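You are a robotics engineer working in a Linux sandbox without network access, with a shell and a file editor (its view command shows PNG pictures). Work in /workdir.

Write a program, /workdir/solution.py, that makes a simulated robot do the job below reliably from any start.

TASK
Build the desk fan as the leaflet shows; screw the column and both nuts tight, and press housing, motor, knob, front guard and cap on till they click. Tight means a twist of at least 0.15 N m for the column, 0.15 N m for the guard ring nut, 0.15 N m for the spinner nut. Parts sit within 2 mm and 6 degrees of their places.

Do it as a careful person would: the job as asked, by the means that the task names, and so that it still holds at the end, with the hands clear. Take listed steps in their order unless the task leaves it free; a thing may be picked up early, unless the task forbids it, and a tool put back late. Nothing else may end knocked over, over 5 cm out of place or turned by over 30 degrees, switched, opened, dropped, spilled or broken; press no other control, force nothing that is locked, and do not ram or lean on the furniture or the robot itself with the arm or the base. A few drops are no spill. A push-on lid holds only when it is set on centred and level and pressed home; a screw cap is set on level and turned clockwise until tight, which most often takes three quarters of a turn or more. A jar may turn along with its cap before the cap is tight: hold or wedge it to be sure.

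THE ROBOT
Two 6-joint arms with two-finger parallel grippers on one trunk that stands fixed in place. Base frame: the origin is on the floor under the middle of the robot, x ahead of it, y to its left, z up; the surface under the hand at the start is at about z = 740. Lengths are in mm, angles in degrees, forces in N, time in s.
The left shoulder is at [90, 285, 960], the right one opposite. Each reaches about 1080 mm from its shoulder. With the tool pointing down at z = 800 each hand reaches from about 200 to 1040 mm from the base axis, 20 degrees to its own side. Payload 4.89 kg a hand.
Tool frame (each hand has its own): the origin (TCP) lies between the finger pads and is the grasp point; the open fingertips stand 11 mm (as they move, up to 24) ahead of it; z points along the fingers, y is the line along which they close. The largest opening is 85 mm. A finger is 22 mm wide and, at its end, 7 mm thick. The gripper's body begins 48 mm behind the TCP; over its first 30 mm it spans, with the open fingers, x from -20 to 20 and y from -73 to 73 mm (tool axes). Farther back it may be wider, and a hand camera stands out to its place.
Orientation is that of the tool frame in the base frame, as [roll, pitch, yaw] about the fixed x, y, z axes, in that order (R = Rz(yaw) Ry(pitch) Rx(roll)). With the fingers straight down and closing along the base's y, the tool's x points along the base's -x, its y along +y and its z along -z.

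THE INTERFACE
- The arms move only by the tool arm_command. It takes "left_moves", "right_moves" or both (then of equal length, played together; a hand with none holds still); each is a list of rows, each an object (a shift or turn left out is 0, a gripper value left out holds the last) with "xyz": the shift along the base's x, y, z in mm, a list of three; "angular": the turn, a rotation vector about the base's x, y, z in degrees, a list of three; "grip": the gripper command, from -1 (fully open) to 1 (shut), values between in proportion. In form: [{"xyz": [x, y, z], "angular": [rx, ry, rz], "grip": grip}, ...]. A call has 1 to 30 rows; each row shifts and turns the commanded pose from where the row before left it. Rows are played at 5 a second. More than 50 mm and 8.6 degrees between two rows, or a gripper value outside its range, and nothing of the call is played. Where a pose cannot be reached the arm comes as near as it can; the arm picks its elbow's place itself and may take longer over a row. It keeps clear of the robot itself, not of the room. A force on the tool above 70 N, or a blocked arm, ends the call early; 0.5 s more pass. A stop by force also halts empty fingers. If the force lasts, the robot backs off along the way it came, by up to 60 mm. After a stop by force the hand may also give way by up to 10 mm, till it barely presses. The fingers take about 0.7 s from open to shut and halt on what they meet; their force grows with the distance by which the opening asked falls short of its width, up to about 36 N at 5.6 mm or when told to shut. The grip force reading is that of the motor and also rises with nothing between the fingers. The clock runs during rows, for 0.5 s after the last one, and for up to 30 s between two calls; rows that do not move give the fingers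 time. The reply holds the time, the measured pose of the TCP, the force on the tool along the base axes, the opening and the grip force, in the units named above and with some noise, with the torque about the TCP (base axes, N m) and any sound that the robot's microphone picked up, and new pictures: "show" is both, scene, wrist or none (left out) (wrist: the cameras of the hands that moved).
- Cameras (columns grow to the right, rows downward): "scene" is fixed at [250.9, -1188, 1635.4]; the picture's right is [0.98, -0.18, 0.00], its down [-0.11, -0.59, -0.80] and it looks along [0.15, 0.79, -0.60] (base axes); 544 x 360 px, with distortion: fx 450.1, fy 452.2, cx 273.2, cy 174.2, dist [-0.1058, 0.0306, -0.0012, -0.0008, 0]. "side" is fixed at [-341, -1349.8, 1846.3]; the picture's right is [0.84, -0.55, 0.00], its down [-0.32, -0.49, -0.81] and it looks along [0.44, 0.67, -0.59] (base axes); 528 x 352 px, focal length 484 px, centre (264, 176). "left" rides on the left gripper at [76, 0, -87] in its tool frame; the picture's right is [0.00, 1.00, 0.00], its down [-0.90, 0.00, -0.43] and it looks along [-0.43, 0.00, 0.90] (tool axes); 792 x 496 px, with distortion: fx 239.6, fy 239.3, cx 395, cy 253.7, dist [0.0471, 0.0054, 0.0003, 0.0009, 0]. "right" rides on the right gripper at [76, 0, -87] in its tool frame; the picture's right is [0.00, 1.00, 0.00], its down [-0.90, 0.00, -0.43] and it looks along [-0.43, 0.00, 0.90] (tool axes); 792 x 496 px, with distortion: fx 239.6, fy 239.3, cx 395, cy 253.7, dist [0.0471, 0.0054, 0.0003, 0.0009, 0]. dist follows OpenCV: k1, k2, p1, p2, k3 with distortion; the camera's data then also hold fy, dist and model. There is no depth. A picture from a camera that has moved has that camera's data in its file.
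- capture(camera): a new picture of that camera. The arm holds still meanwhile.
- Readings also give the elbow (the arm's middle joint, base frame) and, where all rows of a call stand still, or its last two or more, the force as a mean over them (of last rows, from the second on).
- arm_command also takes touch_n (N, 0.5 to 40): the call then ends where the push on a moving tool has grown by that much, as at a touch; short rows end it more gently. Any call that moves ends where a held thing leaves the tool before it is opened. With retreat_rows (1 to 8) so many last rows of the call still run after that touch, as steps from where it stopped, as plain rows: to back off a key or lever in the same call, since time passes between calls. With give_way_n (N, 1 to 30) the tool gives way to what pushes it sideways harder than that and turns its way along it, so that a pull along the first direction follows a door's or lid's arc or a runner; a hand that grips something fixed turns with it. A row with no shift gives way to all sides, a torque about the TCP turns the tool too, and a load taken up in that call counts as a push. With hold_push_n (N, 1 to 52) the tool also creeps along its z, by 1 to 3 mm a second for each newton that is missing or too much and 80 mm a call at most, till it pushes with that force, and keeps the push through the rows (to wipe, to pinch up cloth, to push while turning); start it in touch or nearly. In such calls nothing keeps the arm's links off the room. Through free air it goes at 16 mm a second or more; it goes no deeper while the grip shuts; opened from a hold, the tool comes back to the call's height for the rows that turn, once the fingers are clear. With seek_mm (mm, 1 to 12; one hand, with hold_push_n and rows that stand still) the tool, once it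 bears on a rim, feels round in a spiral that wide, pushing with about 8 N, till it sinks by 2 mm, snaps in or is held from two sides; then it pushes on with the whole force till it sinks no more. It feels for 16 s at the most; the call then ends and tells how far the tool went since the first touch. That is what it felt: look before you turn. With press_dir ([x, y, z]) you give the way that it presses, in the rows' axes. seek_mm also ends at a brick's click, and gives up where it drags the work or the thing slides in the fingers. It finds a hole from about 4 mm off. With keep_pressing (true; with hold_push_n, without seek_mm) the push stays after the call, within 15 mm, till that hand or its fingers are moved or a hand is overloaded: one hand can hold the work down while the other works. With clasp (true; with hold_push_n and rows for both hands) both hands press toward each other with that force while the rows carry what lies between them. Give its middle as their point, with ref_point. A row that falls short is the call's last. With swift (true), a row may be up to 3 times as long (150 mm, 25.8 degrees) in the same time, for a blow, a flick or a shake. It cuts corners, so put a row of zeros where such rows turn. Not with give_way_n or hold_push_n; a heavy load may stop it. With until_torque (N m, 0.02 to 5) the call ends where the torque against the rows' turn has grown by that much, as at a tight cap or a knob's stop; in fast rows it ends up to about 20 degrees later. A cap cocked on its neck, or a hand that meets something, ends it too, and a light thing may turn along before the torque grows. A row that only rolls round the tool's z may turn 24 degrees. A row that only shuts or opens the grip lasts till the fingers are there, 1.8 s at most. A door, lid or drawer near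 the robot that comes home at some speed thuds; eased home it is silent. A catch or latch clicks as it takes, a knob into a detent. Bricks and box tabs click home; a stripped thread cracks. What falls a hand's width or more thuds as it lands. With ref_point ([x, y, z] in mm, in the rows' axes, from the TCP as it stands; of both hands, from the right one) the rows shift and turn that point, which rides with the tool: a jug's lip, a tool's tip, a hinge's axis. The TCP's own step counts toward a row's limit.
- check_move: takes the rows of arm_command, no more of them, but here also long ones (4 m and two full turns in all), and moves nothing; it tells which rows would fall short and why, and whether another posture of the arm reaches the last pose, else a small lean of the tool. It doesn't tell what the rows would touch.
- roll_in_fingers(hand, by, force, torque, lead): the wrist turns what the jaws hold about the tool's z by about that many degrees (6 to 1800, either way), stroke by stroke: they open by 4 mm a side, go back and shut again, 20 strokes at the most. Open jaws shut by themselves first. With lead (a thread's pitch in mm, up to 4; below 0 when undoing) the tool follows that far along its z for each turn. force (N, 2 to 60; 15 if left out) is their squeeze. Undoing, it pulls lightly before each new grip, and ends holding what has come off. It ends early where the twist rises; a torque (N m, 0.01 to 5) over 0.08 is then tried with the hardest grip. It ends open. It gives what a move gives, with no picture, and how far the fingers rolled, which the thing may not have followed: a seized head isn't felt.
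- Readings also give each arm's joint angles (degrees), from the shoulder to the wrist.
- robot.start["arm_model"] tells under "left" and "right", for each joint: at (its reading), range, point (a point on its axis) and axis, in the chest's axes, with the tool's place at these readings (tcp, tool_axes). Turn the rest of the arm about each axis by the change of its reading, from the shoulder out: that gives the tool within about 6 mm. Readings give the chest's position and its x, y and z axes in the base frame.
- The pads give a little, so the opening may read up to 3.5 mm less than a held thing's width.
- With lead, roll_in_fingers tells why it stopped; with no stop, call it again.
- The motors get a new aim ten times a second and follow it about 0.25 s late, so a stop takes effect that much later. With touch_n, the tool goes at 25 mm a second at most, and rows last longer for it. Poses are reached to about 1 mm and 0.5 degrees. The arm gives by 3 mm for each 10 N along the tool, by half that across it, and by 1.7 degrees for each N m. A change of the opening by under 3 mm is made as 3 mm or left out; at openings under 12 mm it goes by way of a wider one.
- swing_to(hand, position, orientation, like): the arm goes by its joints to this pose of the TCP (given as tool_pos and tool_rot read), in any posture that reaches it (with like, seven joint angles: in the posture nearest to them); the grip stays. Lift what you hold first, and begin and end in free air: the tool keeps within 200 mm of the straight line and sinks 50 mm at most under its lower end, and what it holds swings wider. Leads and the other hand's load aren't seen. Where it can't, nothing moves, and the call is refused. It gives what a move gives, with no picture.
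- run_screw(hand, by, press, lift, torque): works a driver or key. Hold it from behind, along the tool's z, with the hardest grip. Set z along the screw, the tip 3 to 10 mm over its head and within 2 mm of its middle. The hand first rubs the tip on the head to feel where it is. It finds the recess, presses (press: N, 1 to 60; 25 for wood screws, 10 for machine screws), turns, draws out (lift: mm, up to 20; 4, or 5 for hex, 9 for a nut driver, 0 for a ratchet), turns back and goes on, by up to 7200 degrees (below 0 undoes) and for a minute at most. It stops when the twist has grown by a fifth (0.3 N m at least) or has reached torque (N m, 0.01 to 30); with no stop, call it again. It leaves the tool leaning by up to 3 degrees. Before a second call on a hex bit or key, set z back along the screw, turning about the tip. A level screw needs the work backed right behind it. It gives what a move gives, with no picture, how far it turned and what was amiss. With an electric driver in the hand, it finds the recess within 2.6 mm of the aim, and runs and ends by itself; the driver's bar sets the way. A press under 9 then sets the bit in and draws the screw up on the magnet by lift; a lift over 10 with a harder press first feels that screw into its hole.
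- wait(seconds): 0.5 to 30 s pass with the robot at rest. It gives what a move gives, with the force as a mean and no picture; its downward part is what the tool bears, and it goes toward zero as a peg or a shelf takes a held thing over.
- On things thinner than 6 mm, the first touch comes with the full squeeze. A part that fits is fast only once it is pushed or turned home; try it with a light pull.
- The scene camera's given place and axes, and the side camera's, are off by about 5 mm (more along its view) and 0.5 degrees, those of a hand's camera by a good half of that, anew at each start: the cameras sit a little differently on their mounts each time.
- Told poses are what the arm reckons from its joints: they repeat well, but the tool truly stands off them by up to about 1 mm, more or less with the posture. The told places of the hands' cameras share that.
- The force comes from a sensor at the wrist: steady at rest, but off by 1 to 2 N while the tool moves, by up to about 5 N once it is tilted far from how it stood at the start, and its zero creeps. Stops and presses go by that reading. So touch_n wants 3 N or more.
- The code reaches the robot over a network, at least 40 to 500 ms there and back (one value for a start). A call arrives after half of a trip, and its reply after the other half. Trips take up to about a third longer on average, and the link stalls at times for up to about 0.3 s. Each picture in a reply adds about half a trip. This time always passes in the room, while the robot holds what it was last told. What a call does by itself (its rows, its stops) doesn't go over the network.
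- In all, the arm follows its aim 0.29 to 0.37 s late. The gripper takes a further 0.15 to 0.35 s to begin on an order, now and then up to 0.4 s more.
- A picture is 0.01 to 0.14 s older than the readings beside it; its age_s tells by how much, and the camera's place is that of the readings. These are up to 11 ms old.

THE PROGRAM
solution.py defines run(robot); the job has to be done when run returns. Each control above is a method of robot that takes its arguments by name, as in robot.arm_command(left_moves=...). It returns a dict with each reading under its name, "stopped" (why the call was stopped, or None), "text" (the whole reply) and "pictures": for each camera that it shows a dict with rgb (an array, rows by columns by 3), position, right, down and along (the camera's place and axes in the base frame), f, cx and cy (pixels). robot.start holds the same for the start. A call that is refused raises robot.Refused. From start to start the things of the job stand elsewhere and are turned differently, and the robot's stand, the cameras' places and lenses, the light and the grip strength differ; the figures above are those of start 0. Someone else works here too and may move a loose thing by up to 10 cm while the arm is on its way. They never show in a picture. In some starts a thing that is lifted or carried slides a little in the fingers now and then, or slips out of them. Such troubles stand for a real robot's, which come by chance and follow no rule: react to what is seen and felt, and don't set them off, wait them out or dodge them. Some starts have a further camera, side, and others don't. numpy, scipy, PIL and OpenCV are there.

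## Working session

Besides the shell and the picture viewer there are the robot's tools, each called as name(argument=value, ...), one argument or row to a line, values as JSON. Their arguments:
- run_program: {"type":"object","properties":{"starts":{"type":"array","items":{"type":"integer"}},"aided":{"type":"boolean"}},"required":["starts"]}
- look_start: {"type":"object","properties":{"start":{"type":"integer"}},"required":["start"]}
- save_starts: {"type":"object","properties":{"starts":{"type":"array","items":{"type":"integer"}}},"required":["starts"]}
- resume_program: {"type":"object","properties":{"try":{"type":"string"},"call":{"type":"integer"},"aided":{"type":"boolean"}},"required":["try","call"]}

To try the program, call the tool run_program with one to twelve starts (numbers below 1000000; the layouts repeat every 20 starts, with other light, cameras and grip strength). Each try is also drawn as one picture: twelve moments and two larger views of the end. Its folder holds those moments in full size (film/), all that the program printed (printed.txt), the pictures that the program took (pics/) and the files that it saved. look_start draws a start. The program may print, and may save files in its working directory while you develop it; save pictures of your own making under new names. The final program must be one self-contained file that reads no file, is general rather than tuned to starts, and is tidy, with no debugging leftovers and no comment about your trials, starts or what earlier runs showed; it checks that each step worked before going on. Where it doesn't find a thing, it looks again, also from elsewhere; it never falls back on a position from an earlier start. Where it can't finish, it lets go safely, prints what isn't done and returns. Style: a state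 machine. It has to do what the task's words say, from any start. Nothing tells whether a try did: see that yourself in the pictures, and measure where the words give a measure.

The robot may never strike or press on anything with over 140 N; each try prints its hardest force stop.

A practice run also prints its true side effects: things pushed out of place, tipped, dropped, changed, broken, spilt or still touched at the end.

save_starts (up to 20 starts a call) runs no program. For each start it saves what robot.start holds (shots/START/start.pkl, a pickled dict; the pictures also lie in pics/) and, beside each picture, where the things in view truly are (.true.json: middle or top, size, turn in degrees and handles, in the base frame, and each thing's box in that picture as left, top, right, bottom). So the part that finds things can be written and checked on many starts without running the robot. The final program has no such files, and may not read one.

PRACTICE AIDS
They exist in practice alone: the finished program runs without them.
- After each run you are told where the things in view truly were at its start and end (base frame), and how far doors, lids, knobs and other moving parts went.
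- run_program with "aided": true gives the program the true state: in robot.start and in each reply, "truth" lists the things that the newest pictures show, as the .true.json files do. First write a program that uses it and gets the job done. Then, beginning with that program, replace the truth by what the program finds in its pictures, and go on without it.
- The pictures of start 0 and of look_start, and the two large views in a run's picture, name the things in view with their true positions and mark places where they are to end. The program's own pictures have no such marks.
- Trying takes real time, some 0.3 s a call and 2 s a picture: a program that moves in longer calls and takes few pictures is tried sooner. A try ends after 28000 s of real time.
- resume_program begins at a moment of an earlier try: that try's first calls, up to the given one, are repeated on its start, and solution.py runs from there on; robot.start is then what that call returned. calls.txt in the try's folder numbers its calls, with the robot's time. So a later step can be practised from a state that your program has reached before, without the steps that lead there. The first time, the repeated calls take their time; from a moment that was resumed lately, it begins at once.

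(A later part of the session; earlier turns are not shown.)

```bash
cd /workdir && cat src/c_vision.py
```

```text
# ---------------------------------------------------------------- seeing

def ramp(values, zero, one):
    return np.clip((values - zero) / (one - zero), 0, 1)


class Eye:
    """A hand camera: the error of its mount, and the colour in which it shows the table."""

    def __init__(self):
        self.mount = np.zeros(6)
        self.grey = np.full(3, 110.0)

    def learn_grey(self, views, points):
        """Takes the table's colour from points that lie mostly on bare table."""
        samples = []
        for view in views:
            pixels = view.project(points)
            samples.append(view.sample(pixels)[view.shows(pixels)])
        self.grey = np.median(np.vstack(samples), axis=0)


class View:
    """One picture of a hand camera."""

    def __init__(self, eye, picture, tool, gap, load=None):
        self.eye, self.tool, self.gap, self.load = eye, tool, gap, load
        self.image = cv2.GaussianBlur(picture["rgb"].astype(np.float32), (0, 0), 0.6)
        u, _, v = np.linalg.svd(np.array([picture[k] for k in ("right", "down", "along")], float))
        self.told = Pose(np.array(picture["position"], float), (u @ v).T)
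        self.focus = np.array([picture["f"], picture.get("fy", picture["f"])])
        self.centre = np.array([picture["cx"], picture["cy"]])
        self.lens = picture.get("dist", [0.0] * 5)
        self.masks = {}

    def camera(self):
        return self.told @ Pose(self.eye.mount[:3], turn(self.eye.mount[3:]))

    def project(self, points):
        local = self.camera().local(points)
        depth = np.maximum(local[..., 2], 1.0)
        x, y = np.clip(local[..., 0] / depth, -4, 4), np.clip(local[..., 1] / depth, -4, 4)
        k1, k2, p1, p2, k3 = self.lens
        square = x * x + y * y
        gain = 1 + square * (k1 + square * (k2 + square * k3))
        bent = np.stack([x * gain + 2 * p1 * x * y + p2 * (square + 2 * x * x),
                         y * gain + 2 * p2 * x * y + p1 * (square + 2 * y * y)], -1)
        return bent * self.focus + self.centre

    def free_mask(self, hide_load=True):
        """1 where the picture shows neither the fingers nor what they hold."""
        key = self.eye.mount.round(1).tobytes(), hide_load
        if key not in self.masks:
            mask = np.zeros(self.image.shape[:2], np.uint8)
            mask[3:400, 3:-3] = 1
            tip, inner = tip_ahead(self.gap), self.gap / 2
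            hulls = []
            for s in (-1, 1):
                hulls.append(list(product((-12.5, 12), (s * (inner - 1), s * (inner + 14)), (tip + 1.5, tip - 45))))
                hulls.append(list(product((-15, 15), (s * inner, s * (inner + 33)), (tip - 30,)))
                             + list(product((-21, 21), (s * min(inner, 12), s * 80), (-55,))))
            if self.load and hide_load:
                hulls.append(self.load.held.place(self.load.kind.hull))
            for hull in hulls:
                corners = np.clip(self.project(self.tool.place(hull)), -5000, 5000).astype(np.int32)
                cv2.fillConvexPoly(mask, cv2.convexHull(corners), 0)
            self.masks[key] = cv2.erode(mask, np.ones((5, 5), np.uint8))
        return self.masks[key]

    def sample(self, pixels, source=None, how=cv2.INTER_LINEAR):
        source = self.image if source is None else source
        grid = pixels.reshape(len(pixels), -1, 2).astype(np.float32)
        return cv2.remap(source, grid, None, how).reshape(pixels.shape[:-1] + source.shape[2:])

    def shows(self, pixels):
        return self.sample(pixels, self.free_mask(), cv2.INTER_NEAREST) > 0

    def tones(self, pixels):
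        """Logarithm of the colour, with the table's as zero. What is burnt out counts as far brighter."""
        colour, grey = self.sample(pixels), np.float32(self.eye.grey + 8)
        burnt = ramp(colour[..., :2].min(-1), 247, 254) * ramp(colour[..., 2], 215, 245)
        return np.log((colour + 8) / grey) + burnt[..., None] * np.maximum(0.62 - np.log(263 / grey), 0)

    def edges_beside_fingers(self):
        return np.dstack(edges_of(np.log(self.image + 8))) * self.free_mask(False)[..., None]

    def snap(self, outline, reach):
        """Where the outline's points truly show, across the outline and within reach pixels.

        Gives which points show, their pixels, their normals and their contrast.
        """
        pixels = self.project(outline.points)
        along = self.project(outline.points + 0.5 * outline.tangents) - pixels
        along /= np.linalg.norm(along, axis=1, keepdims=True) + 1e-9
        normals = along[:, ::-1] * (1, -1)
        offsets = np.arange(-reach - 1.5, reach + 1.51, 0.25)
        track = pixels[:, None] + normals[:, None] * offsets[:, None]
        sight = self.camera().at - outline.points
        facing = (np.cross(outline.tangents, UP) * sight).sum(1) / np.linalg.norm(sight, axis=1)
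        seen = (self.shows(track[:, [0, -1]]).all(1)
                & (outline.roles != np.where(facing > 0.02, TOP, FOOT)))
        profile = sum(self.sample(track + k * along[:, None], how=cv2.INTER_CUBIC) for k in (-1, 0, 1))
        profile /= 3 * self.eye.grey
        edge = np.linalg.norm(profile[:, 8:-4] - profile[:, 4:-8], axis=-1)
        light = profile.sum(-1)
        ridge = np.maximum(light[:, 6:-6] - (light[:, :-12] + light[:, 12:]) / 2, 0) / 2
        response = np.where(outline.roles[:, None] == RIDGE, ridge, edge)
        offsets = offsets[6:-6]
        peaks = np.zeros_like(response)
        inner = response[:, 1:-1]
        peaks[:, 1:-1] = inner * ((inner >= response[:, :-2]) & (inner > response[:, 2:]))
        best = np.argmax(peaks * np.exp(-0.5 * (offsets / reach) ** 2), axis=1).clip(1, len(offsets) - 2)
        rows = np.arange(len(best))
        before, top, after = (response[rows, best + k] for k in (-1, 0, 1))
        offset = offsets[best] + 0.125 * np.clip((before - after) / (before - 2 * top + after - 1e-9), -1, 1)
        return seen, pixels + normals * offset[:, None], normals, peaks[rows, best]


def colour_of(tones, name):
    """How far each pixel has the named colour, from 0 to 1."""
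    red, green, blue = np.moveaxis(tones, -1, 0)
    light, greenish, bluish = (red + green + blue) / 3, green - red, blue - green
    if name == "teal":
        return ramp(greenish, 0.12, 0.35) * ramp(bluish, -0.25, -0.15) * ramp(bluish, 0.3, 0.2)
    if name == "blue":
        return ramp(bluish, 0.2, 0.45)
    if name == "black":
        return ramp(light, -0.1, -0.55) * ramp(np.abs(greenish) + np.abs(bluish), 0.35, 0.2)
    if name == "yellow":
        return ramp(red - blue, 0.7, 0.9)
    if name in ("beige", "brown"):
        warm = ramp(red - blue, *((0.05, 0.17) if name == "beige" else (0.02, 0.12))) * ramp(red - blue, 0.9, 0.7)
        glaring = ramp(light, 0.35, 0.55) * ramp(np.abs(greenish), 0.25, 0.15)
        return np.maximum(warm, glaring)
    return ramp(np.abs(greenish) + np.abs(bluish), 0.25, 0.12)


def edges_of(tones):
    """Edge strength times the cosine and the sine of twice the edge's direction."""
    smooth = cv2.GaussianBlur(tones, (0, 0), 0.7)
    dx, dy = cv2.Sobel(smooth, -1, 1, 0, scale=1 / 8), cv2.Sobel(smooth, -1, 0, 1, scale=1 / 8)
    xx, yy, xy = (np.einsum("ijk,ijk->ij", a, b) for a, b in ((dx, dx), (dy, dy), (dx, dy)))
    strength = np.sqrt(xx + yy + 1e-8)
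    crest = np.maximum(strength - cv2.GaussianBlur(strength, (0, 0), 1.8), 0)
    scale = crest / (crest + 0.015) / strength ** 2
    return (xx - yy) * scale, 2 * xy * scale


class Map:
    """Several views laid over each other on level planes, to search a stretch of the table."""

    SPARSE = 4              # only every so many cells are projected

    def __init__(self, views, low, high, cell):
        self.views, self.cell = views, cell
        counts = np.ceil(np.subtract(high, low) / cell / self.SPARSE).astype(int) * self.SPARSE
        self.grid = np.stack(np.meshgrid(*(low[k] + cell * np.arange(counts[k]) for k in (0, 1))), -1)
        self.layers = {}

    def warped(self, z):
        """For each view its tones on the plane z, and how much each of its cells counts."""
        size = self.grid.shape[1::-1]
        sparse = cv2.resize(self.grid, None, fx=1 / self.SPARSE, fy=1 / self.SPARSE, interpolation=cv2.INTER_AREA)
        points = np.dstack([sparse, np.full(sparse.shape[:2], z)])
        for view in self.views:
            offset = view.camera().at - points
            steepness = offset[..., 2] ** 2 / (offset ** 2).sum(-1)
            pixels = cv2.resize(view.project(points).astype(np.float32), size)
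            weight = view.shows(pixels) * cv2.resize(ramp(steepness, 0.3, 0.9).astype(np.float32) ** 2, size)
            if weight.any():
                x, y, wide, high = cv2.boundingRect((weight > 0).astype(np.uint8))
                window = np.s_[y:y + high, x:x + wide]
                yield window, view.tones(pixels[window]), weight[window]

    def layer(self, z, name):
        """The mean tones, a colour, or the edges (by twice their direction) on the plane z."""
        if (z, "tones") not in self.layers:
            total = np.full(self.grid.shape[:2], 1e-3, np.float32)
            sums = np.zeros(self.grid.shape[:2] + (5,), np.float32)
            for window, tones, weight in self.warped(z):
                weight = cv2.erode(weight, np.ones((5, 5), np.uint8), borderValue=0)
                sums[window] += np.dstack([tones, *edges_of(tones)]) * weight[..., None]
                total[window] += weight
            mean = sums / total[..., None]
            self.layers.update({(z, "tones"): mean[..., :3], (z, "known"): total > 0.05,
                                (z, "cos"): mean[..., 3].copy(), (z, "sin"): mean[..., 4].copy(),
                                (z, "edge"): np.hypot(mean[..., 3], mean[..., 4])})
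        if (z, name) not in self.layers:
            self.layers[z, name] = colour_of(self.layers[z, "tones"], name).astype(np.float32)
        return self.layers[z, name]

    def mean(self, name, points, cells, factors=None):
        """For each cell, the mean of a layer over the points when they are centred there."""
        factors = np.ones(len(points)) if factors is None else factors
        offsets = np.round(points[:, :2] / self.cell).astype(int) @ (1, self.grid.shape[1])
        levels = np.round(points[:, 2] / 4) * 4
        sums = np.zeros(len(cells), np.float32)
        for z, first in product(np.unique(levels), range(0, len(cells), BATCH)):
            batch = slice(first, first + BATCH)
            values = self.layer(z, name).take(offsets[levels == z, None] + cells[batch], mode="clip")
            sums[batch] += np.float32(factors[levels == z]) @ values
        return sums / len(points)

    def colour_match(self, kind, stance, poses, cells):
        filled, empty = (np.vstack([pose.place(points)[k % len(poses)::len(poses)] for k, pose in enumerate(poses)])
                         for points in (stance.filled, stance.empty))
        match = self.mean(kind.colour, filled, cells)
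        return match if kind.colour == "grey" else match - self.mean(kind.colour, empty, cells)

    def edge_match(self, outline, cells):
        """How well edges run along the outline on both of its sides."""
        twice = 2 * np.arctan2(outline.tangents[:, 1], outline.tangents[:, 0])
        side = np.cross(outline.tangents, UP)
        side = np.sign((side * (outline.points - outline.points.mean(0))).sum(1)) * (side @ (0.8, 0.6, 0)) > 0
        halves = [-(self.mean("cos", outline.points[half], cells, np.cos(twice[half]))
                    + self.mean("sin", outline.points[half], cells, np.sin(twice[half]))) for half in (side, ~side)]
        return np.sqrt(np.maximum(halves, 0).prod(0))

    def candidates(self, kind, stance, allowed, count=4):
        """The most likely places of a part in one stance, among the allowed cells."""
        outline = stance.outline.only(stance.outline.roles != FOOT)
        span = np.linalg.norm(stance.rest.place(outline.points)[:, :2], axis=1).max()
        turns = max(1, int(stance.period / np.clip(np.degrees(1.6 * self.cell / span), 4, 10)))
        poses = [upright(0, 0, TABLE, yaw) @ stance.rest for yaw in np.arange(turns) * stance.period / turns]
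        cells = np.flatnonzero(allowed)
        if turns > 1:
            spread = np.vstack([pose.place(outline.points)[k::turns] for k, pose in enumerate(poses)])
            rough = self.colour_match(kind, stance, poses, cells) * self.mean("edge", spread, cells)
            cells = cells[np.argsort(-rough)[:200000 // turns]]
        scores = np.array([np.maximum(self.colour_match(kind, stance, [pose], cells), 0)
                           * self.edge_match(outline.placed(pose), cells) for pose in poses])
        spots, best, found = self.grid.reshape(-1, 2)[cells], scores.max(0), []
        while len(found) < count and best.max(initial=0) > 0.03:
            k = np.argmax(best)
            found.append(Thing(kind, poses[np.argmax(scores[:, k])].shifted([*spots[k], 0]), float(best[k])))
            best = best * (np.linalg.norm(spots - spots[k], axis=1) > max(0.6 * span, 14))
        return found


@dataclass
class Room:
    """The table's front edge, the walls beside and behind it, and the leaflet's easel."""
    front: float
    left: float
    easel: Pose             # middle of its foot; x points under it, y along the foot
    easel_half: float
    strangers: list         # things that are not of this job

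    DEPTH = 660.0
    WIDTH = 1230.0          # another job's things lie beyond

    @classmethod
    def seen_in(cls, views):
        chart = Map(views, (130, -700), (1150, 850), 2.5)
        tones, known = chart.layer(TABLE, "tones"), chart.layer(TABLE, "known")
        xs, ys = chart.grid[0, :, 0], chart.grid[:, 0, 1]

        def step(profile):
            return np.convolve(profile, [1, 1, 1, 1, 0, -1, -1, -1, -1], "same") / 4

        band = np.abs(ys) < 380
        greenness = np.median((2 * tones[..., 1] - tones[..., 0] - tones[..., 2])[band], axis=0)
        covered = cv2.erode(known[band].all(0).astype(np.uint8), np.ones(9, np.uint8)).ravel() > 0
        fall = -step(greenness) * covered * (xs < 650)
        front = xs[np.argmax(fall)] if fall.max() > 0.1 else xs[covered][0]

        band = (xs > front + 40) & (xs < front + 350)
        blueness = np.median((2 * tones[..., 2] - tones[..., 0])[:, band], axis=1)
        covered = cv2.erode((known[:, band].mean(1) > 0.6).astype(np.uint8), np.ones(9, np.uint8)).ravel() > 0
        left = ys[np.argmax(step(blueness) * covered * (ys > 520))]

        light = cv2.GaussianBlur(tones.mean(-1), (0, 0), 0.7)
        rise = np.zeros_like(light)
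        rise[:, 2:-2] = (light[:, 4:] - light[:, :-4]) * known[:, 4:] * known[:, :-4]
        feet = np.nonzero((xs > front + 330) & (xs < front + 520))[0]
        rows, best = np.arange(len(ys)), None
        for slant in np.arange(-12, 12.1, 0.5):
            lean = np.round(-np.tan(np.radians(slant)) * ys / chart.cell).astype(int)
            along = rise[rows[:, None], np.clip(feet + lean[:, None], 0, len(xs) - 1)]
            scores = np.percentile(along[(ys > -130) & (ys < 170)], 30, axis=0)
            if best is None or scores.max() > best[0]:
                best = scores.max(), slant, xs[feet[np.argmax(scores)]], along[:, np.argmax(scores)]
        score, slant, foot, along = best
        width = int(420 / chart.cell)
        middle = ys[np.argmax(np.convolve(np.minimum(along, score), np.ones(width), "same"))]
        easel = upright(foot - np.tan(np.radians(slant)) * middle, middle, TABLE, slant)

        yellow = chart.layer(TABLE + 28, "yellow") > 0.5
        _, _, stats, middles = cv2.connectedComponentsWithStats(yellow.astype(np.uint8))
        spots = chart.grid[0, 0] + chart.cell * middles[1:][stats[1:, cv2.CC_STAT_AREA] > 8]
        room = cls(front, left, easel, 220.0, [])
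        room.strangers = [Thing(STRANGER, upright(*spot, TABLE)) for spot in spots if room.holds(spot)]
        return room

    def chart(self, views):
        low, high = (self.front - 90, self.left - self.WIDTH - 40), (self.front + self.DEPTH, self.left + 30)
        return Map(views, low, high, 2.0)

    def easel_distance(self, points):
        x, y, z = np.moveaxis(self.easel.local(points), -1, 0)
        return np.max([0.5 * z - 0.866 * x, np.abs(y) - self.easel_half, z - 268], axis=0)

    def distance(self, points):
        """Distance from the walls and the easel."""
        walls = np.minimum(self.left - points[..., 1], self.front + self.DEPTH - points[..., 0])
        return np.minimum(walls, self.easel_distance(points))

    def holds(self, points, margin=0.0):
        """Whether points lie on the open table top."""
        flat = np.concatenate([points[..., :2], np.full(points.shape[:-1] + (1,), TABLE)], -1)
        return ((self.distance(flat) > margin) & (flat[..., 0] > self.front + margin)
                & (flat[..., 1] > self.left - self.WIDTH + margin))


class Relief:
    """The height of whatever stands on the table, cell by cell."""

    CELL = 3.0
    CORNER = np.array([100.0, -950.0])
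    SHAPE = (580, 390)

    def __init__(self, room, things):
        self.heights = np.full(self.SHAPE, TABLE, np.float32)
        shapes = [(thing.pose.place(block.points()), block, thing.tilt)
                  for thing in things for block in thing.kind.blocks]
        if room:
            corners = [list(product((foot, 200), (-room.easel_half, room.easel_half), [min(1.73 * foot + 9, 268)]))
                       for foot in range(0, 160, 5)]
            shapes += [(room.easel.place(points), None, 0) for points in corners]
        for points, block, tilt in sorted(shapes, key=lambda shape: shape[0][:, 2].max()):
            cells, top = self.cells(points), float(points[:, 2].max())
            if block and block.inner and tilt < 10:
                radius, width = (block.radius + block.inner) / 2 / self.CELL, (block.radius - block.inner) / self.CELL
                middle = cells.mean(0).round().astype(int).tolist()
                cv2.circle(self.heights, middle, round(radius), top, max(round(width), 1))
            else:
                cv2.fillConvexPoly(self.heights, cv2.convexHull(cells), top)

    def cells(self, points):
        cells = np.rint((points[..., :2] - self.CORNER) / self.CELL)
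        return np.clip(cells, 0, np.array(self.SHAPE[::-1]) - 1).astype(np.int32)

    def under(self, points, within=0.0):
        """The greatest height within a distance of each point."""
        size = 2 * round(within / self.CELL) + 1
        cells, disc = self.cells(points), cv2.getStructuringElement(cv2.MORPH_ELLIPSE, (size, size))
        return cv2.dilate(self.heights, disc)[cells[..., 1], cells[..., 0]]

    def headroom(self, paths, balls, margin):
        """For each point of each path the least height at which the balls round that point pass over all."""
        sizes = 8 * np.ceil(balls[0, :, 3] / 8)
        return np.max([(self.under(paths[:, :, None] + balls[:, sizes == size, :2], size + margin)
                        - balls[:, sizes == size, 2] + balls[0, sizes == size, 3]).max(-1)
                       for size in np.unique(sizes)], axis=0) + margin


def find_parts(chart, room, kinds, others=(), near=None):
    """The places of these parts that together fit the chart best; None for a part not found."""
    allowed = room.holds(chart.grid, 5.0) & chart.layer(TABLE, "known")
    if near is not None:
        allowed &= np.linalg.norm(chart.grid - near[:2], axis=-1) < 110
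    options = {}
    for kind in set(kinds):
        things = [thing for stance in kind.stances for thing in chart.candidates(kind, stance, allowed)]
        options[kind] = sorted((thing for thing in things if not any(map(thing.overlaps, [*others, *room.strangers]))),
                               key=lambda thing: -thing.score)

    def worth(thing):
        return thing.score if thing else 0.0

    best = [-np.inf, None]

    def choose(chosen, total):
        rest = kinds[len(chosen):]
        if total + sum(worth(next(iter(options[kind]), None)) for kind in rest) <= best[0]:
            return
        if not rest:
            best[:] = total, chosen
            return
        for thing in [*options[rest[0]], None]:
            if thing is None or not any(thing.overlaps(other) for other in chosen if other):
                choose(chosen + [thing], total + worth(thing))

    choose([], 0.0)
    return best[1]


@dataclass
class Fit:
    pose: Pose
    support: float          # the share of the outline in sight that lies on an edge
    in_sight: float         # the share of the outline that is in sight


def fit_outline(views, outline, pose, reaches=(5, 3, 1.5), eye=None, starts=None):
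    """Shifts and turns a pose on the level till the outline lies on the pictures' edges.

    The outline's size may give a little. With eye, the mount of that camera is corrected too;
    starts then tells where each view shows the outline.
    """
    middle = outline.points.mean(0)
    give = 0.005 + 0.4 / np.abs(outline.points - middle)[:, :2].max()
    doubt = np.array([20, 20, 5, 1e-4, 3, 3, 7, 0.35, 0.35, 0.35] if eye else [20, 20, 5, give])
    change = np.r_[np.zeros(4), eye.mount if eye else []]

    def moved(values):
        if eye:
            eye.mount = values[4:]
        return pose.shifted([*values[:2], 0]).spun(values[2])

    def grown(points, values):
        return points + values[3] * (points - middle)

    def misfit(values):
        now = moved(values)
        return np.concatenate([((view.project(now.place(grown(points, values))) - pixels) * normals).sum(1)
                               for view, points, pixels, normals, _ in marks])

    for reach in reaches:
        marks = []
        sized = Outline(grown(outline.points, change), outline.tangents, outline.roles)
        for view, start in zip(views, starts or [moved(change)] * len(views)):
            seen, *found = view.snap(sized.placed(start), reach)
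            marks.append([view, outline.points[seen]] + [values[seen] for values in found])
        starts = None
        contrast = np.concatenate([mark[4] for mark in marks])
        for _ in range(5):
            errors = misfit(change)
            slopes = np.array([(misfit(change + step) - errors) / 0.001 for step in 0.001 * np.eye(len(change))])
            weights = ramp(contrast, 0.02, 0.15) / (1 + (errors / (0.35 * reach)) ** 2)
            change = change - np.linalg.solve((slopes * weights) @ slopes.T + np.diag(doubt ** -2.0),
                                              (slopes * weights) @ errors + change / doubt ** 2)
    on_edge = (np.abs(misfit(change)) < 1.0) & (contrast > 0.05)
    return Fit(moved(change), on_edge.sum() / max(len(on_edge), 10),
               len(on_edge) / len(views) / (outline.roles != FOOT).sum())


def colour_share(view, thing, marks):
    """How much of the thing's colour the picture shows at these marks of the thing."""
    pixels = view.project(thing.pose.place(marks.points))
    seen = view.shows(pixels)
    return colour_of(view.tones(pixels), thing.kind.colour)[seen].sum() / max(seen.sum(), 1)


def locate(view, thing, within=14.0):
    """An upright thing as a close picture shows it near the place where it is expected, or None."""
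    kind, margin = thing.kind, thing.kind.reach + within + 16
    chart = Map([view], thing.middle[:2] - margin, thing.middle[:2] + margin, 1.5)
    near = np.linalg.norm(chart.grid - thing.middle[:2], axis=-1) < within
    best = None
    for guess in [thing] + chart.candidates(kind, kind.stances[0], near, 1):
        fit = fit_outline([view], kind.outline, guess.pose)
        found = Thing(kind, fit.pose)
        filled, empty = (colour_share(view, found, marks) for marks in (kind.filled, kind.empty))
        found.score = fit.support + filled - empty * (kind.colour != "grey")
        if fit.support > 0.45 and fit.in_sight > 0.2 and filled > 0.3 and (not best or found.score > best.score + 0.05):
            best = found
    return best
```

```bash
cd /workdir && cat src/c_whereabouts.py src/d_arm.py
```

```text
# ---------------------------------------------------------------- a part that lies anyhow

CUBE_TURNS = Rotation.create_group("O").as_matrix()
FLIP = turn([0, 180, 0])


def spread_ways(count):
    """Unit vectors, evenly over the sphere."""
    z, angle = 1 - (2 * np.arange(count) + 1) / count, np.arange(count) * np.pi * (3 - 5 ** 0.5)
    return np.c_[np.sqrt(1 - z * z) * np.cos(angle), np.sqrt(1 - z * z) * np.sin(angle), z]


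def drawn(weights, count):
    """So many indices, spread by their weights, in an order of which each start is spread too."""
    sums = np.cumsum(weights, dtype=float)
    return np.searchsorted(sums, (np.arange(count) * (5 ** 0.5 - 1) / 2 + 0.3) % 1 * sums[-1])


@lru_cache(maxsize=2)
class Looks:
    """For each way from which a part may be seen: points on its edges, within it and beside it."""

    WAYS = spread_ways(220)
    COUNT = 160

    def __init__(self, kind):
        solid = [block for block in kind.blocks if block.solid]
        lines = joined([block.lines() for block in solid] + list(kind.holes))
        normals = unit(lines.points * (1, 1, 0)) * (lines.roles == WALL)[:, None]
        within = np.vstack([block.grown(-2.5).lines().points for block in solid
                            if block.high - block.low > 6 and block.a + block.radius > 5])
        beside = np.vstack([block.grown(4.5).lines().points for block in solid])
        self.flesh = within[drawn(np.ones(len(within)), 40)]
        if not kind.tumbles:
            within, beside = kind.filled.points, kind.empty.points
            self.flesh = joined(circle((block.radius + (block.inner or 0.4 * block.radius)) / 2,
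                                       (block.low + block.high) / 2, count=16) for block in kind.blocks).points
        steps = np.geomspace(1.5, 2 * kind.reach + kind.height, 24)[:, None, None]
        rows = []
        for way in self.WAYS:
            shown = np.linalg.norm(np.cross(lines.tangents, way), axis=1)
            shown *= np.abs(normals @ unit(way * (1, 1, 0))) < 0.13
            shown[shown > 0] *= kind.distance(lines.points[shown > 0] + steps * way, True).min(0) > -0.5
            free = kind.distance(beside + np.vstack([steps, -steps]) * way, not kind.tumbles).min(0) > 2
            edges = drawn(shown, self.COUNT)
            rows.append((lines.points[edges], lines.tangents[edges], within[drawn(np.ones(len(within)), self.COUNT)],
                         beside[drawn(free + 1e-6, self.COUNT)], shown.sum()))
        self.edges, self.tangents, self.within, self.beside, self.amount = (np.float32(column) for column in zip(*rows))
        self.amount /= self.amount.mean()


class Sight:
    """A view, turned toward a spot and freed of distortion, with the depth of what is known to be there."""

    FOCUS, HALF = 240.0, 210
    BLURS = (3.0, 1.7, 0.7)

    def __init__(self, view, spot, kind, things):
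        self.kind, eye = kind, view.camera().at
        along = unit(spot - eye)
        right = unit(np.cross(view.camera().axes[:, 1], along))
        self.camera = Pose(eye, np.c_[right, np.cross(along, right), along])
        steps = (np.arange(2 * self.HALF) - self.HALF) / self.FOCUS
        rays = np.dstack([*np.meshgrid(steps, steps), np.ones((len(steps),) * 2)]) @ self.camera.axes.T
        pixels = view.project(eye + 200 * rays)
        tones, shows = view.tones(pixels), cv2.erode(view.shows(pixels).astype(np.uint8), np.ones((5, 5), np.uint8))
        depths = cv2.resize(self.depths(rays[1::3, 1::3], things), shows.shape, interpolation=cv2.INTER_NEAREST)
        depths = cv2.dilate(depths, np.ones((3, 3), np.uint8)) * shows
        colour, edges = colour_of(tones, kind.colour).astype(np.float32), np.dstack(edges_of(tones)) * shows[..., None]
        self.maps = [np.dstack([cv2.GaussianBlur(edges, (0, 0), blur) * np.hypot(1, blur / 1.1),
                                cv2.GaussianBlur(colour, (0, 0), blur), depths]).astype(np.float32)
                     for blur in self.BLURS]
        self.hints = cv2.GaussianBlur(np.linalg.norm(edges, axis=-1) * colour, (0, 0), 0.7 * kind.reach)

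    def depths(self, rays, things):
        """How far each ray goes till it meets the table or one of the things."""
        eye, stretch = self.camera.at, np.linalg.norm(rays, axis=-1)
        depths = (eye[2] - TABLE) / np.maximum(-rays[..., 2], 0.05)
        for thing in things:
            near = np.linalg.norm(np.cross(rays, thing.centre - eye), axis=-1) / stretch < thing.kind.girth
            depth = max(length(thing.centre - eye) - thing.kind.girth, 20) / stretch[near]
            for _ in range(30):
                gap = thing.kind.distance(thing.pose.local(eye + depth[:, None] * rays[near]), True)
                depth = np.minimum(depth + gap / stretch[near], 2000)
            depths[near] = np.minimum(depths[near], np.where(gap < 1.5, depth, np.inf))
        return depths.astype(np.float32)

    def sample(self, source, local):
        pixels = (local[..., :2] * (self.FOCUS / np.maximum(local[..., 2:], 1)) + self.HALF).astype(np.float32)
        return cv2.remap(source, pixels, None, cv2.INTER_LINEAR)

    def evidence(self, poses, level, count):
        """For each pose: the edge, the colour within and the colour beside, each as a sum and what it could be."""
        looks, maps = Looks(self.kind), self.maps[level]
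        poses = Pose(np.float32(self.camera.local(poses.at)), np.float32(self.camera.axes.T @ poses.axes))
        ways = np.argmax(-(poses.place_each(self.kind.centre[None]) @ poses.axes)[:, 0] @ looks.WAYS.T, axis=1)
        local = poses.place_each(looks.edges[ways, :count])
        tangents = looks.tangents[ways, :count] @ poses.axes.swapaxes(1, 2)
        x, y = np.moveaxis(tangents[..., :2] - local[..., :2] * (tangents[..., 2:] / local[..., 2:]), -1, 0)
        cos, sin, _, depth = np.moveaxis(self.sample(maps, local), -1, 0)
        seen = (local[..., 2] < depth + 3) * looks.amount[ways, None]
        edge = np.clip(((y * y - x * x) * cos - 2 * x * y * sin) / (x * x + y * y + 1e-6), -0.15, 0.7)
        sums = [(edge * seen).mean(1), seen.mean(1)]
        for points, slack in ((looks.within, 0), (looks.beside, 20)):
            local = poses.place_each(points[ways, :count // 2])
            _, _, colour, depth = np.moveaxis(self.sample(maps, local), -1, 0)
            seen = local[..., 2] < depth + slack
            sums += [(colour * seen).mean(1), seen.mean(1)]
        return np.array(sums)


def turned_about(poses, pivot, turns):
    """The poses, each turned about a point of its own."""
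    axes = turns @ poses.axes
    return Pose(poses.at + (poses.axes - axes) @ pivot, axes)


class Finder:
    """Searches views of a spot for a part in any pose: on the table, on other things or in its seat."""

    RANGE = 115.0
    SURE, POSSIBLE = 0.68, 0.33     # scores; a part in plain sight has about 1
    LIKE_THE_FAN = 0.48             # what an empty seat may score for a part of its own colour
    HALF_HIDDEN = 0.25              # what a part in its seat scores less

    def __init__(self, views, kind, spot, room, things):
        self.kind, self.spot, self.dice = kind, spot, np.random.default_rng(0)
        self.things = [thing for thing in things
                       if length((thing.centre - spot)[:2]) < 2 * self.RANGE and thing.kind is not STRANGER]
        self.relief = Relief(room, self.things)
        self.sights = [Sight(view, spot, kind, self.things) for view in views]

    def likeness(self, poses, level, count):
        """How well the views show the part at each of the poses."""
        sums = np.hstack([np.mean([sight.evidence(batch, level, count) for sight in self.sights], 0)
                          for batch in poses.batches()])
        within, beside = sums[2::2] / (sums[3::2] + 0.02)
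        colour = within * (1 - 0.5 * beside * (self.kind.colour != "grey"))
        return np.maximum(sums[0], 0) / (sums[1] + 0.8) * colour / self.kind.clarity

    def guesses(self, count):
        """Poses in which the part may have come to rest."""
        kind, dice = self.kind, self.dice
        places = (self.spot + dice.uniform(-self.RANGE, self.RANGE, (30000, 3))) * (1, 1, 0)
        places[:, 2] = TABLE + 12 + (dice.random(len(places)) < 0.6) * (self.relief.under(places) - TABLE)
        hints = sum(sight.sample(sight.hints, sight.camera.local(places)[None])[0] for sight in self.sights)
        places = places[drawn(np.minimum(hints, np.percentile(hints, 99)) ** 2 + 1e-9, count)]
        tilts = dice.normal(0, 50 if kind.tumbles else 16, (count, 3)) * (1, 1, 0) * (dice.random((count, 1)) < 0.55)
        spins = dice.uniform(0, 360, (count, 1)) * UP
        axes = (Rotation.from_rotvec(tilts, degrees=True) * Rotation.from_rotvec(spins, degrees=True)).as_matrix()
        axes = np.float32(axes @ dice.choice(CUBE_TURNS if kind.tumbles else [np.eye(3), np.eye(3), FLIP], count))
        poses = Pose(np.float32((places - axes @ kind.centre) * (1, 1, 0)), axes)
        hull, rests = np.float32(kind.hull[drawn(np.ones(len(kind.hull)), 48)]), []
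        for points in (batch.place_each(hull) for batch in poses.batches()):
            rests.append(np.c_[TABLE - points[..., 2].min(1), (self.relief.under(points) - points[..., 2]).max(1)])
        on_table, on_things = np.vstack(rests).T
        return poses.shifted(np.where(places[:, 2] > TABLE + 12, on_things, on_table)[:, None] * UP)

    def refined(self, poses, level, count, steps, tries, free=(1, 1, 1, 1, 1, 1), floor=TABLE - 1):
        """The poses, each moved by chance steps to where the part shows best, and their scores.

        free tells which shifts and turns are tried.
        """
        kind, scores, rows = self.kind, self.likeness(poses, level, count), np.arange(len(poses.at))
        for step in steps:
            shape = (2, len(rows) * tries)
            shifts, turns = step * self.dice.normal(size=(*shape, 3)) * (self.dice.random((*shape, 1)) < 0.7)
            turns = Rotation.from_rotvec(turns * free[3:] * 1.5 / kind.girth).as_matrix()
            tried = turned_about(poses[rows.repeat(tries)], kind.centre, turns).shifted(shifts * free[:3])
            sunk = floor - tried.at[:, 2] - (tried.axes[:, 2] @ kind.hull.T).min(1)
            tried = tried.shifted(np.maximum(sunk, 0)[:, None] * UP)
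            results = self.likeness(tried, level, count)
            best = rows * tries + results.reshape(-1, tries).argmax(1)
            better = results[best] > scores
            poses.at[better], poses.axes[better] = tried.at[best[better]], tried.axes[best[better]]
            scores = np.maximum(scores, results[best])
        flesh = poses.place_each(Looks(kind).flesh)
        for thing in self.things:
            scores *= (1 - (thing.kind.distance(thing.pose.local(flesh), kind.tumbles) < 0).mean(1)) ** 3
        return poses, scores

    def distinct(self, poses, scores, count):
        """So many of the best poses, all different and not all in one place."""
        order = np.argsort(-scores)[:8000]
        marks = self.kind.centre + 15 * np.array([(0, 0, 0), UP, (0, bool(self.kind.period), 0)])
        ends = poses[order].place_each(marks)
        chosen, scores = [], scores[order] + 1e-6
        while scores.any() and len(chosen) < count:
            best = np.argmax(scores)
            gaps = np.linalg.norm(ends - ends[best], axis=-1)
            scores = scores * (gaps.max(1) > 5) * 0.3 ** ((gaps[:, 0] < 35) / count)
            chosen.append(order[best])
        return poses[chosen]

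    def try_seats(self, seats):
        """The part as it shows best close to each of the poses, of which the first is the lowest."""
        poses, free, floor = row_of(seats), (0.6, 0.6, 1, 0.5, 0.5, 1), seats[0].at[2] - 2.5
        poses, _ = self.refined(poses, 1, 64, (1.5, 1, 1), 12, free, floor)
        poses, _ = self.refined(poses, 2, 160, (1, 0.7, 0.7, 0.5, 0.3), 24, free, floor)
        least = self.LIKE_THE_FAN if self.kind.colour in ("beige", "brown") else self.POSSIBLE
        return [Thing(self.kind, poses[k], score + self.HALF_HIDDEN, True)
                for k, score in enumerate(self.likeness(poses, 2, 160)) if score > least]

    def find(self):
        """The part where it shows best, or None."""
        kind, poses = self.kind, self.guesses(90000)
        poses = self.distinct(poses, self.likeness(poses, 0, 24), 400)
        poses = self.distinct(*self.refined(poses, 0, 32, (3, 3, 2, 2), 12), 80)
        poses = self.distinct(*self.refined(poses, 1, 64, (2, 2, 1.5, 1, 1), 16), 10)
        body = (kind.blocks[0].low + kind.blocks[0].high) / 2 * UP
        rolls = CUBE_TURNS if kind.tumbles else [FLIP, *map(turn_z, range(0, 360, 8))]
        twins = [turned_about(pose, body, pose.axes @ roll @ pose.axes.T) for pose in poses[:3] for roll in rolls]
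        poses = self.distinct(*self.refined(row_of([*poses, *twins]), 1, 64, (1.5, 1, 1), 12), 14)
        poses, scores = self.refined(poses, 2, 160, (1, 1, 0.7, 0.7, 0.7, 0.5, 0.5, 0.3, 0.3), 30)
        thing = Thing(kind, poses[np.argmax(scores)], scores.max(), True)
        if kind.reversible and thing.tilt > 90:
            thing.pose = thing.pose @ Pose(2 * kind.centre, FLIP)
        if thing.tilt < 12 and thing.pose.at[2] < TABLE + 4:
            poses, scores = self.refined(row_of([upright(*thing.middle, thing.yaw)]), 2, 160, (1, 0.5, 0.3), 40,
                                         (1, 1, 0, 0, 0, 1))
            if scores[0] > 0.85 * thing.score:
                thing.pose = poses[0]
        return thing if thing.score > self.POSSIBLE else None


def slide_between(before, after):
    """How far the held part has slid along the fingers, by how its edges have moved between two views."""
    kind, held, looks = before.load.kind, before.load.held, Looks(before.load.kind)
    edges = looks.edges[np.argmax(looks.WAYS @ unit(held.local(CAMERA_IN_TOOL) - kind.centre))]
    points = held.place(edges.repeat(16, 0) + np.random.default_rng(0).uniform(-1.5, 1.5, (16 * len(edges), 3)))
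    slides = np.arange(-2, 10, 0.4)
    first, second = (view.sample(view.project(view.tool.place(points + moves[:, None, None] * UP)),
                                 view.edges_beside_fingers())
                     for view, moves in ((before, np.zeros(1)), (after, slides)))
    return slides[np.argmax((second * first * np.linalg.norm(first, axis=-1, keepdims=True)).sum((1, 2)))]


def twist_between(before, after):
    """How far the held cover has turned, by where its hole shows darkest against the lid in two views."""
    angles, found = np.arange(-20, 20, 0.25), []
    for view, slide in ((before, 0), (after, slide_between(before, after))):
        poses = row_of(view.tool @ view.load.held.raised(slide) @ upright(0, 0, 0, angle) for angle in angles)
        lid, hole = (view.tones(view.project(poses.place_each(circle(radius, 20, y=-36, count=24).points))).mean((1, 2))
                     for radius in (5, 3.2))
        found.append(angles[np.argmax(lid - hole)])
    return found[1] - found[0]


# ---------------------------------------------------------------- the arms

class Setback(Exception):
    """Something did not go as it was meant to."""


@dataclass
class Load:
    """The part in a hand."""
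    kind: Kind
    held: Pose              # in the tool's frame
    width: float


def hand_balls(gap):
    """Balls (x, y, z, radius in the tool's frame) that cover the gripper and its camera."""
    tip, inner = tip_ahead(gap), gap / 2
    balls = []
    for s in (-1, 1):
        balls += [(x, s * (inner + 3.5), tip - 3.5, 3.5) for x in (-8, 0, 8)]
        balls += [(x, s * (inner + 6.3), tip - back, 6.3) for x in (-5.5, 5.5) for back in (12, 22, 32)]
        balls += [(x, s * (inner + 15), tip - 50, 14) for x in (-5, 5)]
        balls += [(0, s * (30 + 0.27 * gap), -64, 22), (0, s * 20, -70, 24)]
        balls += [(82, s * 14, -100, 30)]
    balls += [(0, 0, z, 46) for z in (-105, -140, -175)] + [(48, 0, -125, 30)]
    return np.array(balls, float)


def fingers_down(at, yaw, tilt=0.0):
    """A pose of the tool that points down, tilted about the line along which the fingers close."""
    return Pose(np.array(at, float), turn_z(yaw) @ FINGERS_DOWN @ turn([0, tilt, 0]))


def yaw_of(tool):
    return np.degrees(np.arctan2(-tool.axes[0, 1], tool.axes[1, 1]))


def backed_off(tool, distance):
    return tool.shifted(-distance * tool.axes[..., 2])


def hand_at(tools, gap, load=None):
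    """For each pose of a row the balls that cover the hand and what it holds."""
    balls = hand_balls(gap)
    if load:
        balls = np.vstack([balls, np.c_[load.held.place(load.kind.hull), np.zeros(len(load.kind.hull))]])
    points = tools.place_each(balls[:, :3])
    return np.concatenate([points, np.broadcast_to(balls[:, 3:], points.shape[:-1] + (1,))], -1)


class Arm:
    """One arm: its readings, its kinematics, and its moves."""

    def __init__(self, robot, side):
        self.robot, self.side, self.eye = robot, side, Eye()
        self.load, self.clicked = None, False
        self.trail = []         # the poses through which it has come since it was parked
        model = robot.start["arm_model"][side]
        chest = Pose(np.array(robot.start["chest position"], float), np.array(robot.start["chest axes"], float).T)
        self.used = [k for k, (low, high) in enumerate(model["range"]) if high > low]
        self.zero, self.range, points, axes = (np.array(model[k], float)[self.used]
                                               for k in ("at", "range", "point", "axis"))
        self.points, self.axes = chest.place(points), axes @ chest.axes.T
        self.axes /= np.linalg.norm(self.axes, axis=1, keepdims=True)
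        self.home = chest @ Pose(np.array(model["tcp"], float), np.array(model["tool_axes"], float).T)
        self.read(robot.start)
        self.outward = np.sign(self.points[0][1])
        self.park = fingers_down((430, 370 * self.outward, 1200), 0)
        self.parked = self.solve(self.park, spare=-1)

    def read(self, reply):
        self.pose = Pose(np.array(reply[self.side + "_tool_pos"], float),
                         Rotation.from_euler("xyz", reply[self.side + "_tool_rot"], degrees=True).as_matrix())
        self.joints = np.array(reply[self.side + "_joint angles"], float)[self.used]
        self.force = np.array(reply[self.side + "_force"], float)
        self.torque = np.array(reply[self.side + "_wrist_torque"], float)
        self.gap = float(reply[self.side + "_finger_gap"])

    # -- kinematics

    def chain(self, joints):
        """A point on each joint's axis, the axes, and the tool's pose."""
        at, axes, pivots, directions = np.zeros(3), np.eye(3), [], []
        for point, axis, change in zip(self.points, self.axes, joints - self.zero):
            pivots.append(at + axes @ point)
            directions.append(axes @ axis)
            axes = axes @ turn(axis * change)
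            at = pivots[-1] - axes @ point
        return np.array(pivots), np.array(directions), Pose(at, axes) @ self.home

    def solve(self, pose, near=None, spare=1.0):
        """Joint angles for a pose of the tool, or None; spare scales what is kept free of their ranges."""
        joints = (self.joints if near is None else near).copy()
        for _ in range(30):
            pivots, axes, tool = self.chain(joints)
            miss = np.r_[pose.at - tool.at, 200 * np.radians(rotation_vector(pose.axes @ tool.axes.T))]
            if length(miss) < 0.2:
                joints[5] = wrap(joints[5])
                inside = ((joints > self.range[:, 0] + spare * np.array([4, 4, 10, 4, 4, 8]))
                          & (joints < self.range[:, 1] - spare * np.array([6, 6, 6, 6, 6, 8])))
                return joints if inside.all() and length(pivots[4] - pivots[1]) > 160 + 15 * spare else None
            rates = np.c_[np.cross(axes, tool.at - pivots), 200 * axes]
            change = np.degrees(np.linalg.solve(rates @ rates.T + 25 * np.eye(6), rates @ miss))
            joints += change * min(1, 25 / np.abs(change[:5]).max())
        return None

    def postures(self, poses, near=None, spare=1.0):
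        """Joint angles for poses that follow each other, or None."""
        found = []
        for pose in poses:
            joints = self.solve(pose, found[-1] if found else near, spare)
            if joints is None or (found and abs(joints[5] - found[-1][5]) > 180):
                return None
            found.append(joints)
        return found

    def link_balls(self, joints):
        """Balls (x, y, z, radius) that cover the arm up to the wrist, and the tool's pose."""
        pivots, axes, tool = self.chain(joints)
        elbow = pivots[2] + axes[1] * ((pivots[1] - pivots[2]) @ axes[1])
        wrist = pivots[4] + axes[4] * ((pivots[5] - pivots[4]) @ axes[4])
        links = [(pivots[1], elbow, 7, 65), (pivots[2], pivots[3], 8, 60), (pivots[4], wrist, 3, 62)]
        return np.vstack([np.c_[np.linspace(a, b, count), np.full(count, radius)]
                          for a, b, count, radius in links]), tool

    def all_balls(self, joints):
        """The same with the hand's body."""
        links, tool = self.link_balls(joints)
        hand = hand_at(tool, FULL_GAP)
        return np.vstack([links, hand[hand[:, 3] > 20]])

    # -- moves

    def send(self, rows, **options):
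        """Plays rows. Gives the last reply; a stop that the options do not ask for is a setback."""
        for first in range(0, len(rows), 30):
            last = first + 30 >= len(rows)
            extras = {key: value for key, value in options.items() if last or key != "show"}
            reply = self.robot.arm_command(**{self.side + "_moves": rows[first:first + 30]}, **extras)
            self.read(reply)
            self.clicked |= "snap" in reply["text"]
            if reply["stopped"]:
                break
        stopped = reply["stopped"] or ""
        if self.load and ("left the tool" in stopped or self.gap < max(self.load.width - 5, 1)):
            name, self.load = self.load.kind.name, None
            raise Setback(f"the {name} slipped out of the fingers")
        if stopped and ("blocked" in stopped or not options.keys() & {"touch_n", "until_torque", "seek_mm"}):
            raise Setback(stopped)
        return reply

    def rows_through(self, poses, step, swing):
        """Rows that lead straight from pose to pose, by at most step and swing each."""
        rows = []
        for start, end in zip([self.pose, *poses], poses):
            shift, spin = end.at - start.at, rotation_vector(end.axes @ start.axes.T)
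            count = int(np.ceil(max(length(shift) / step, length(spin) / swing) - 1e-4))
            rows += [{"xyz": (shift / count).tolist(), "angular": (spin / count).tolist()} for _ in range(count)]
        return rows or [{}]

    def follow(self, poses, step=45.0, **options):
        return self.send(self.rows_through(poses, step, 8.4), **options)

    def can_follow(self, poses):
        """Whether the robot lets the arm pass; that is in doubt only near its body."""
        if min(pose.at[0] for pose in poses) > 380:
            return True
        rows = self.rows_through(poses[:2] + poses[2:-3:len(poses) // 25 + 1] + poses[-3:], 1000, 180)
        return "robot's body" not in self.robot.check_move(**{self.side + "_moves": rows})["text"]

    def feel(self, poses, step, force):
        """Moves through the poses till the tool meets something; gives whether it did."""
        return bool(self.follow(poses, step, touch_n=force)["stopped"])

    def settle(self, pose, within=0.35):
        """Takes out what a move has left between the tool and the pose."""
        for _ in range(4):
            miss = pose.at - self.pose.at
            spin = rotation_vector(pose.axes @ self.pose.axes.T)
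            if length(miss[:2]) < within and abs(miss[2]) < 3 * within and length(spin) < within:
                return
            if length(miss) > 25 or length(spin) > 6:
                break
            self.send([{"xyz": miss.tolist(), "angular": spin.tolist()}, {}])
        if length(pose.at - self.pose.at) > 2 + within:
            raise Setback("the arm does not get to its place")

    def open(self, gap):
        self.load = None
        self.send([{"grip": float(np.clip(1 - 2 * gap / FULL_GAP, -1, 1))}])

    def shut_on(self, load):
        self.send([{"grip": 1.0}])
        if not load.width - 4 < self.gap < load.width + 3:
            self.open(max(self.gap, load.width) + 8)
            raise Setback(f"the fingers did not close on the {load.kind.name}")
        self.load = load

    def unload(self):
        """Rises till the tool no longer presses."""
        for _ in range(5):
            if self.force[2] < 2:
                return
            self.send([{"xyz": [0, 0, self.force[2] / 3.2]}, {}, {}])

    def look(self):
        picture = self.send([{}], show="wrist")["pictures"][self.side]
        return View(self.eye, picture, self.pose, self.gap, self.load and replace(self.load))
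```

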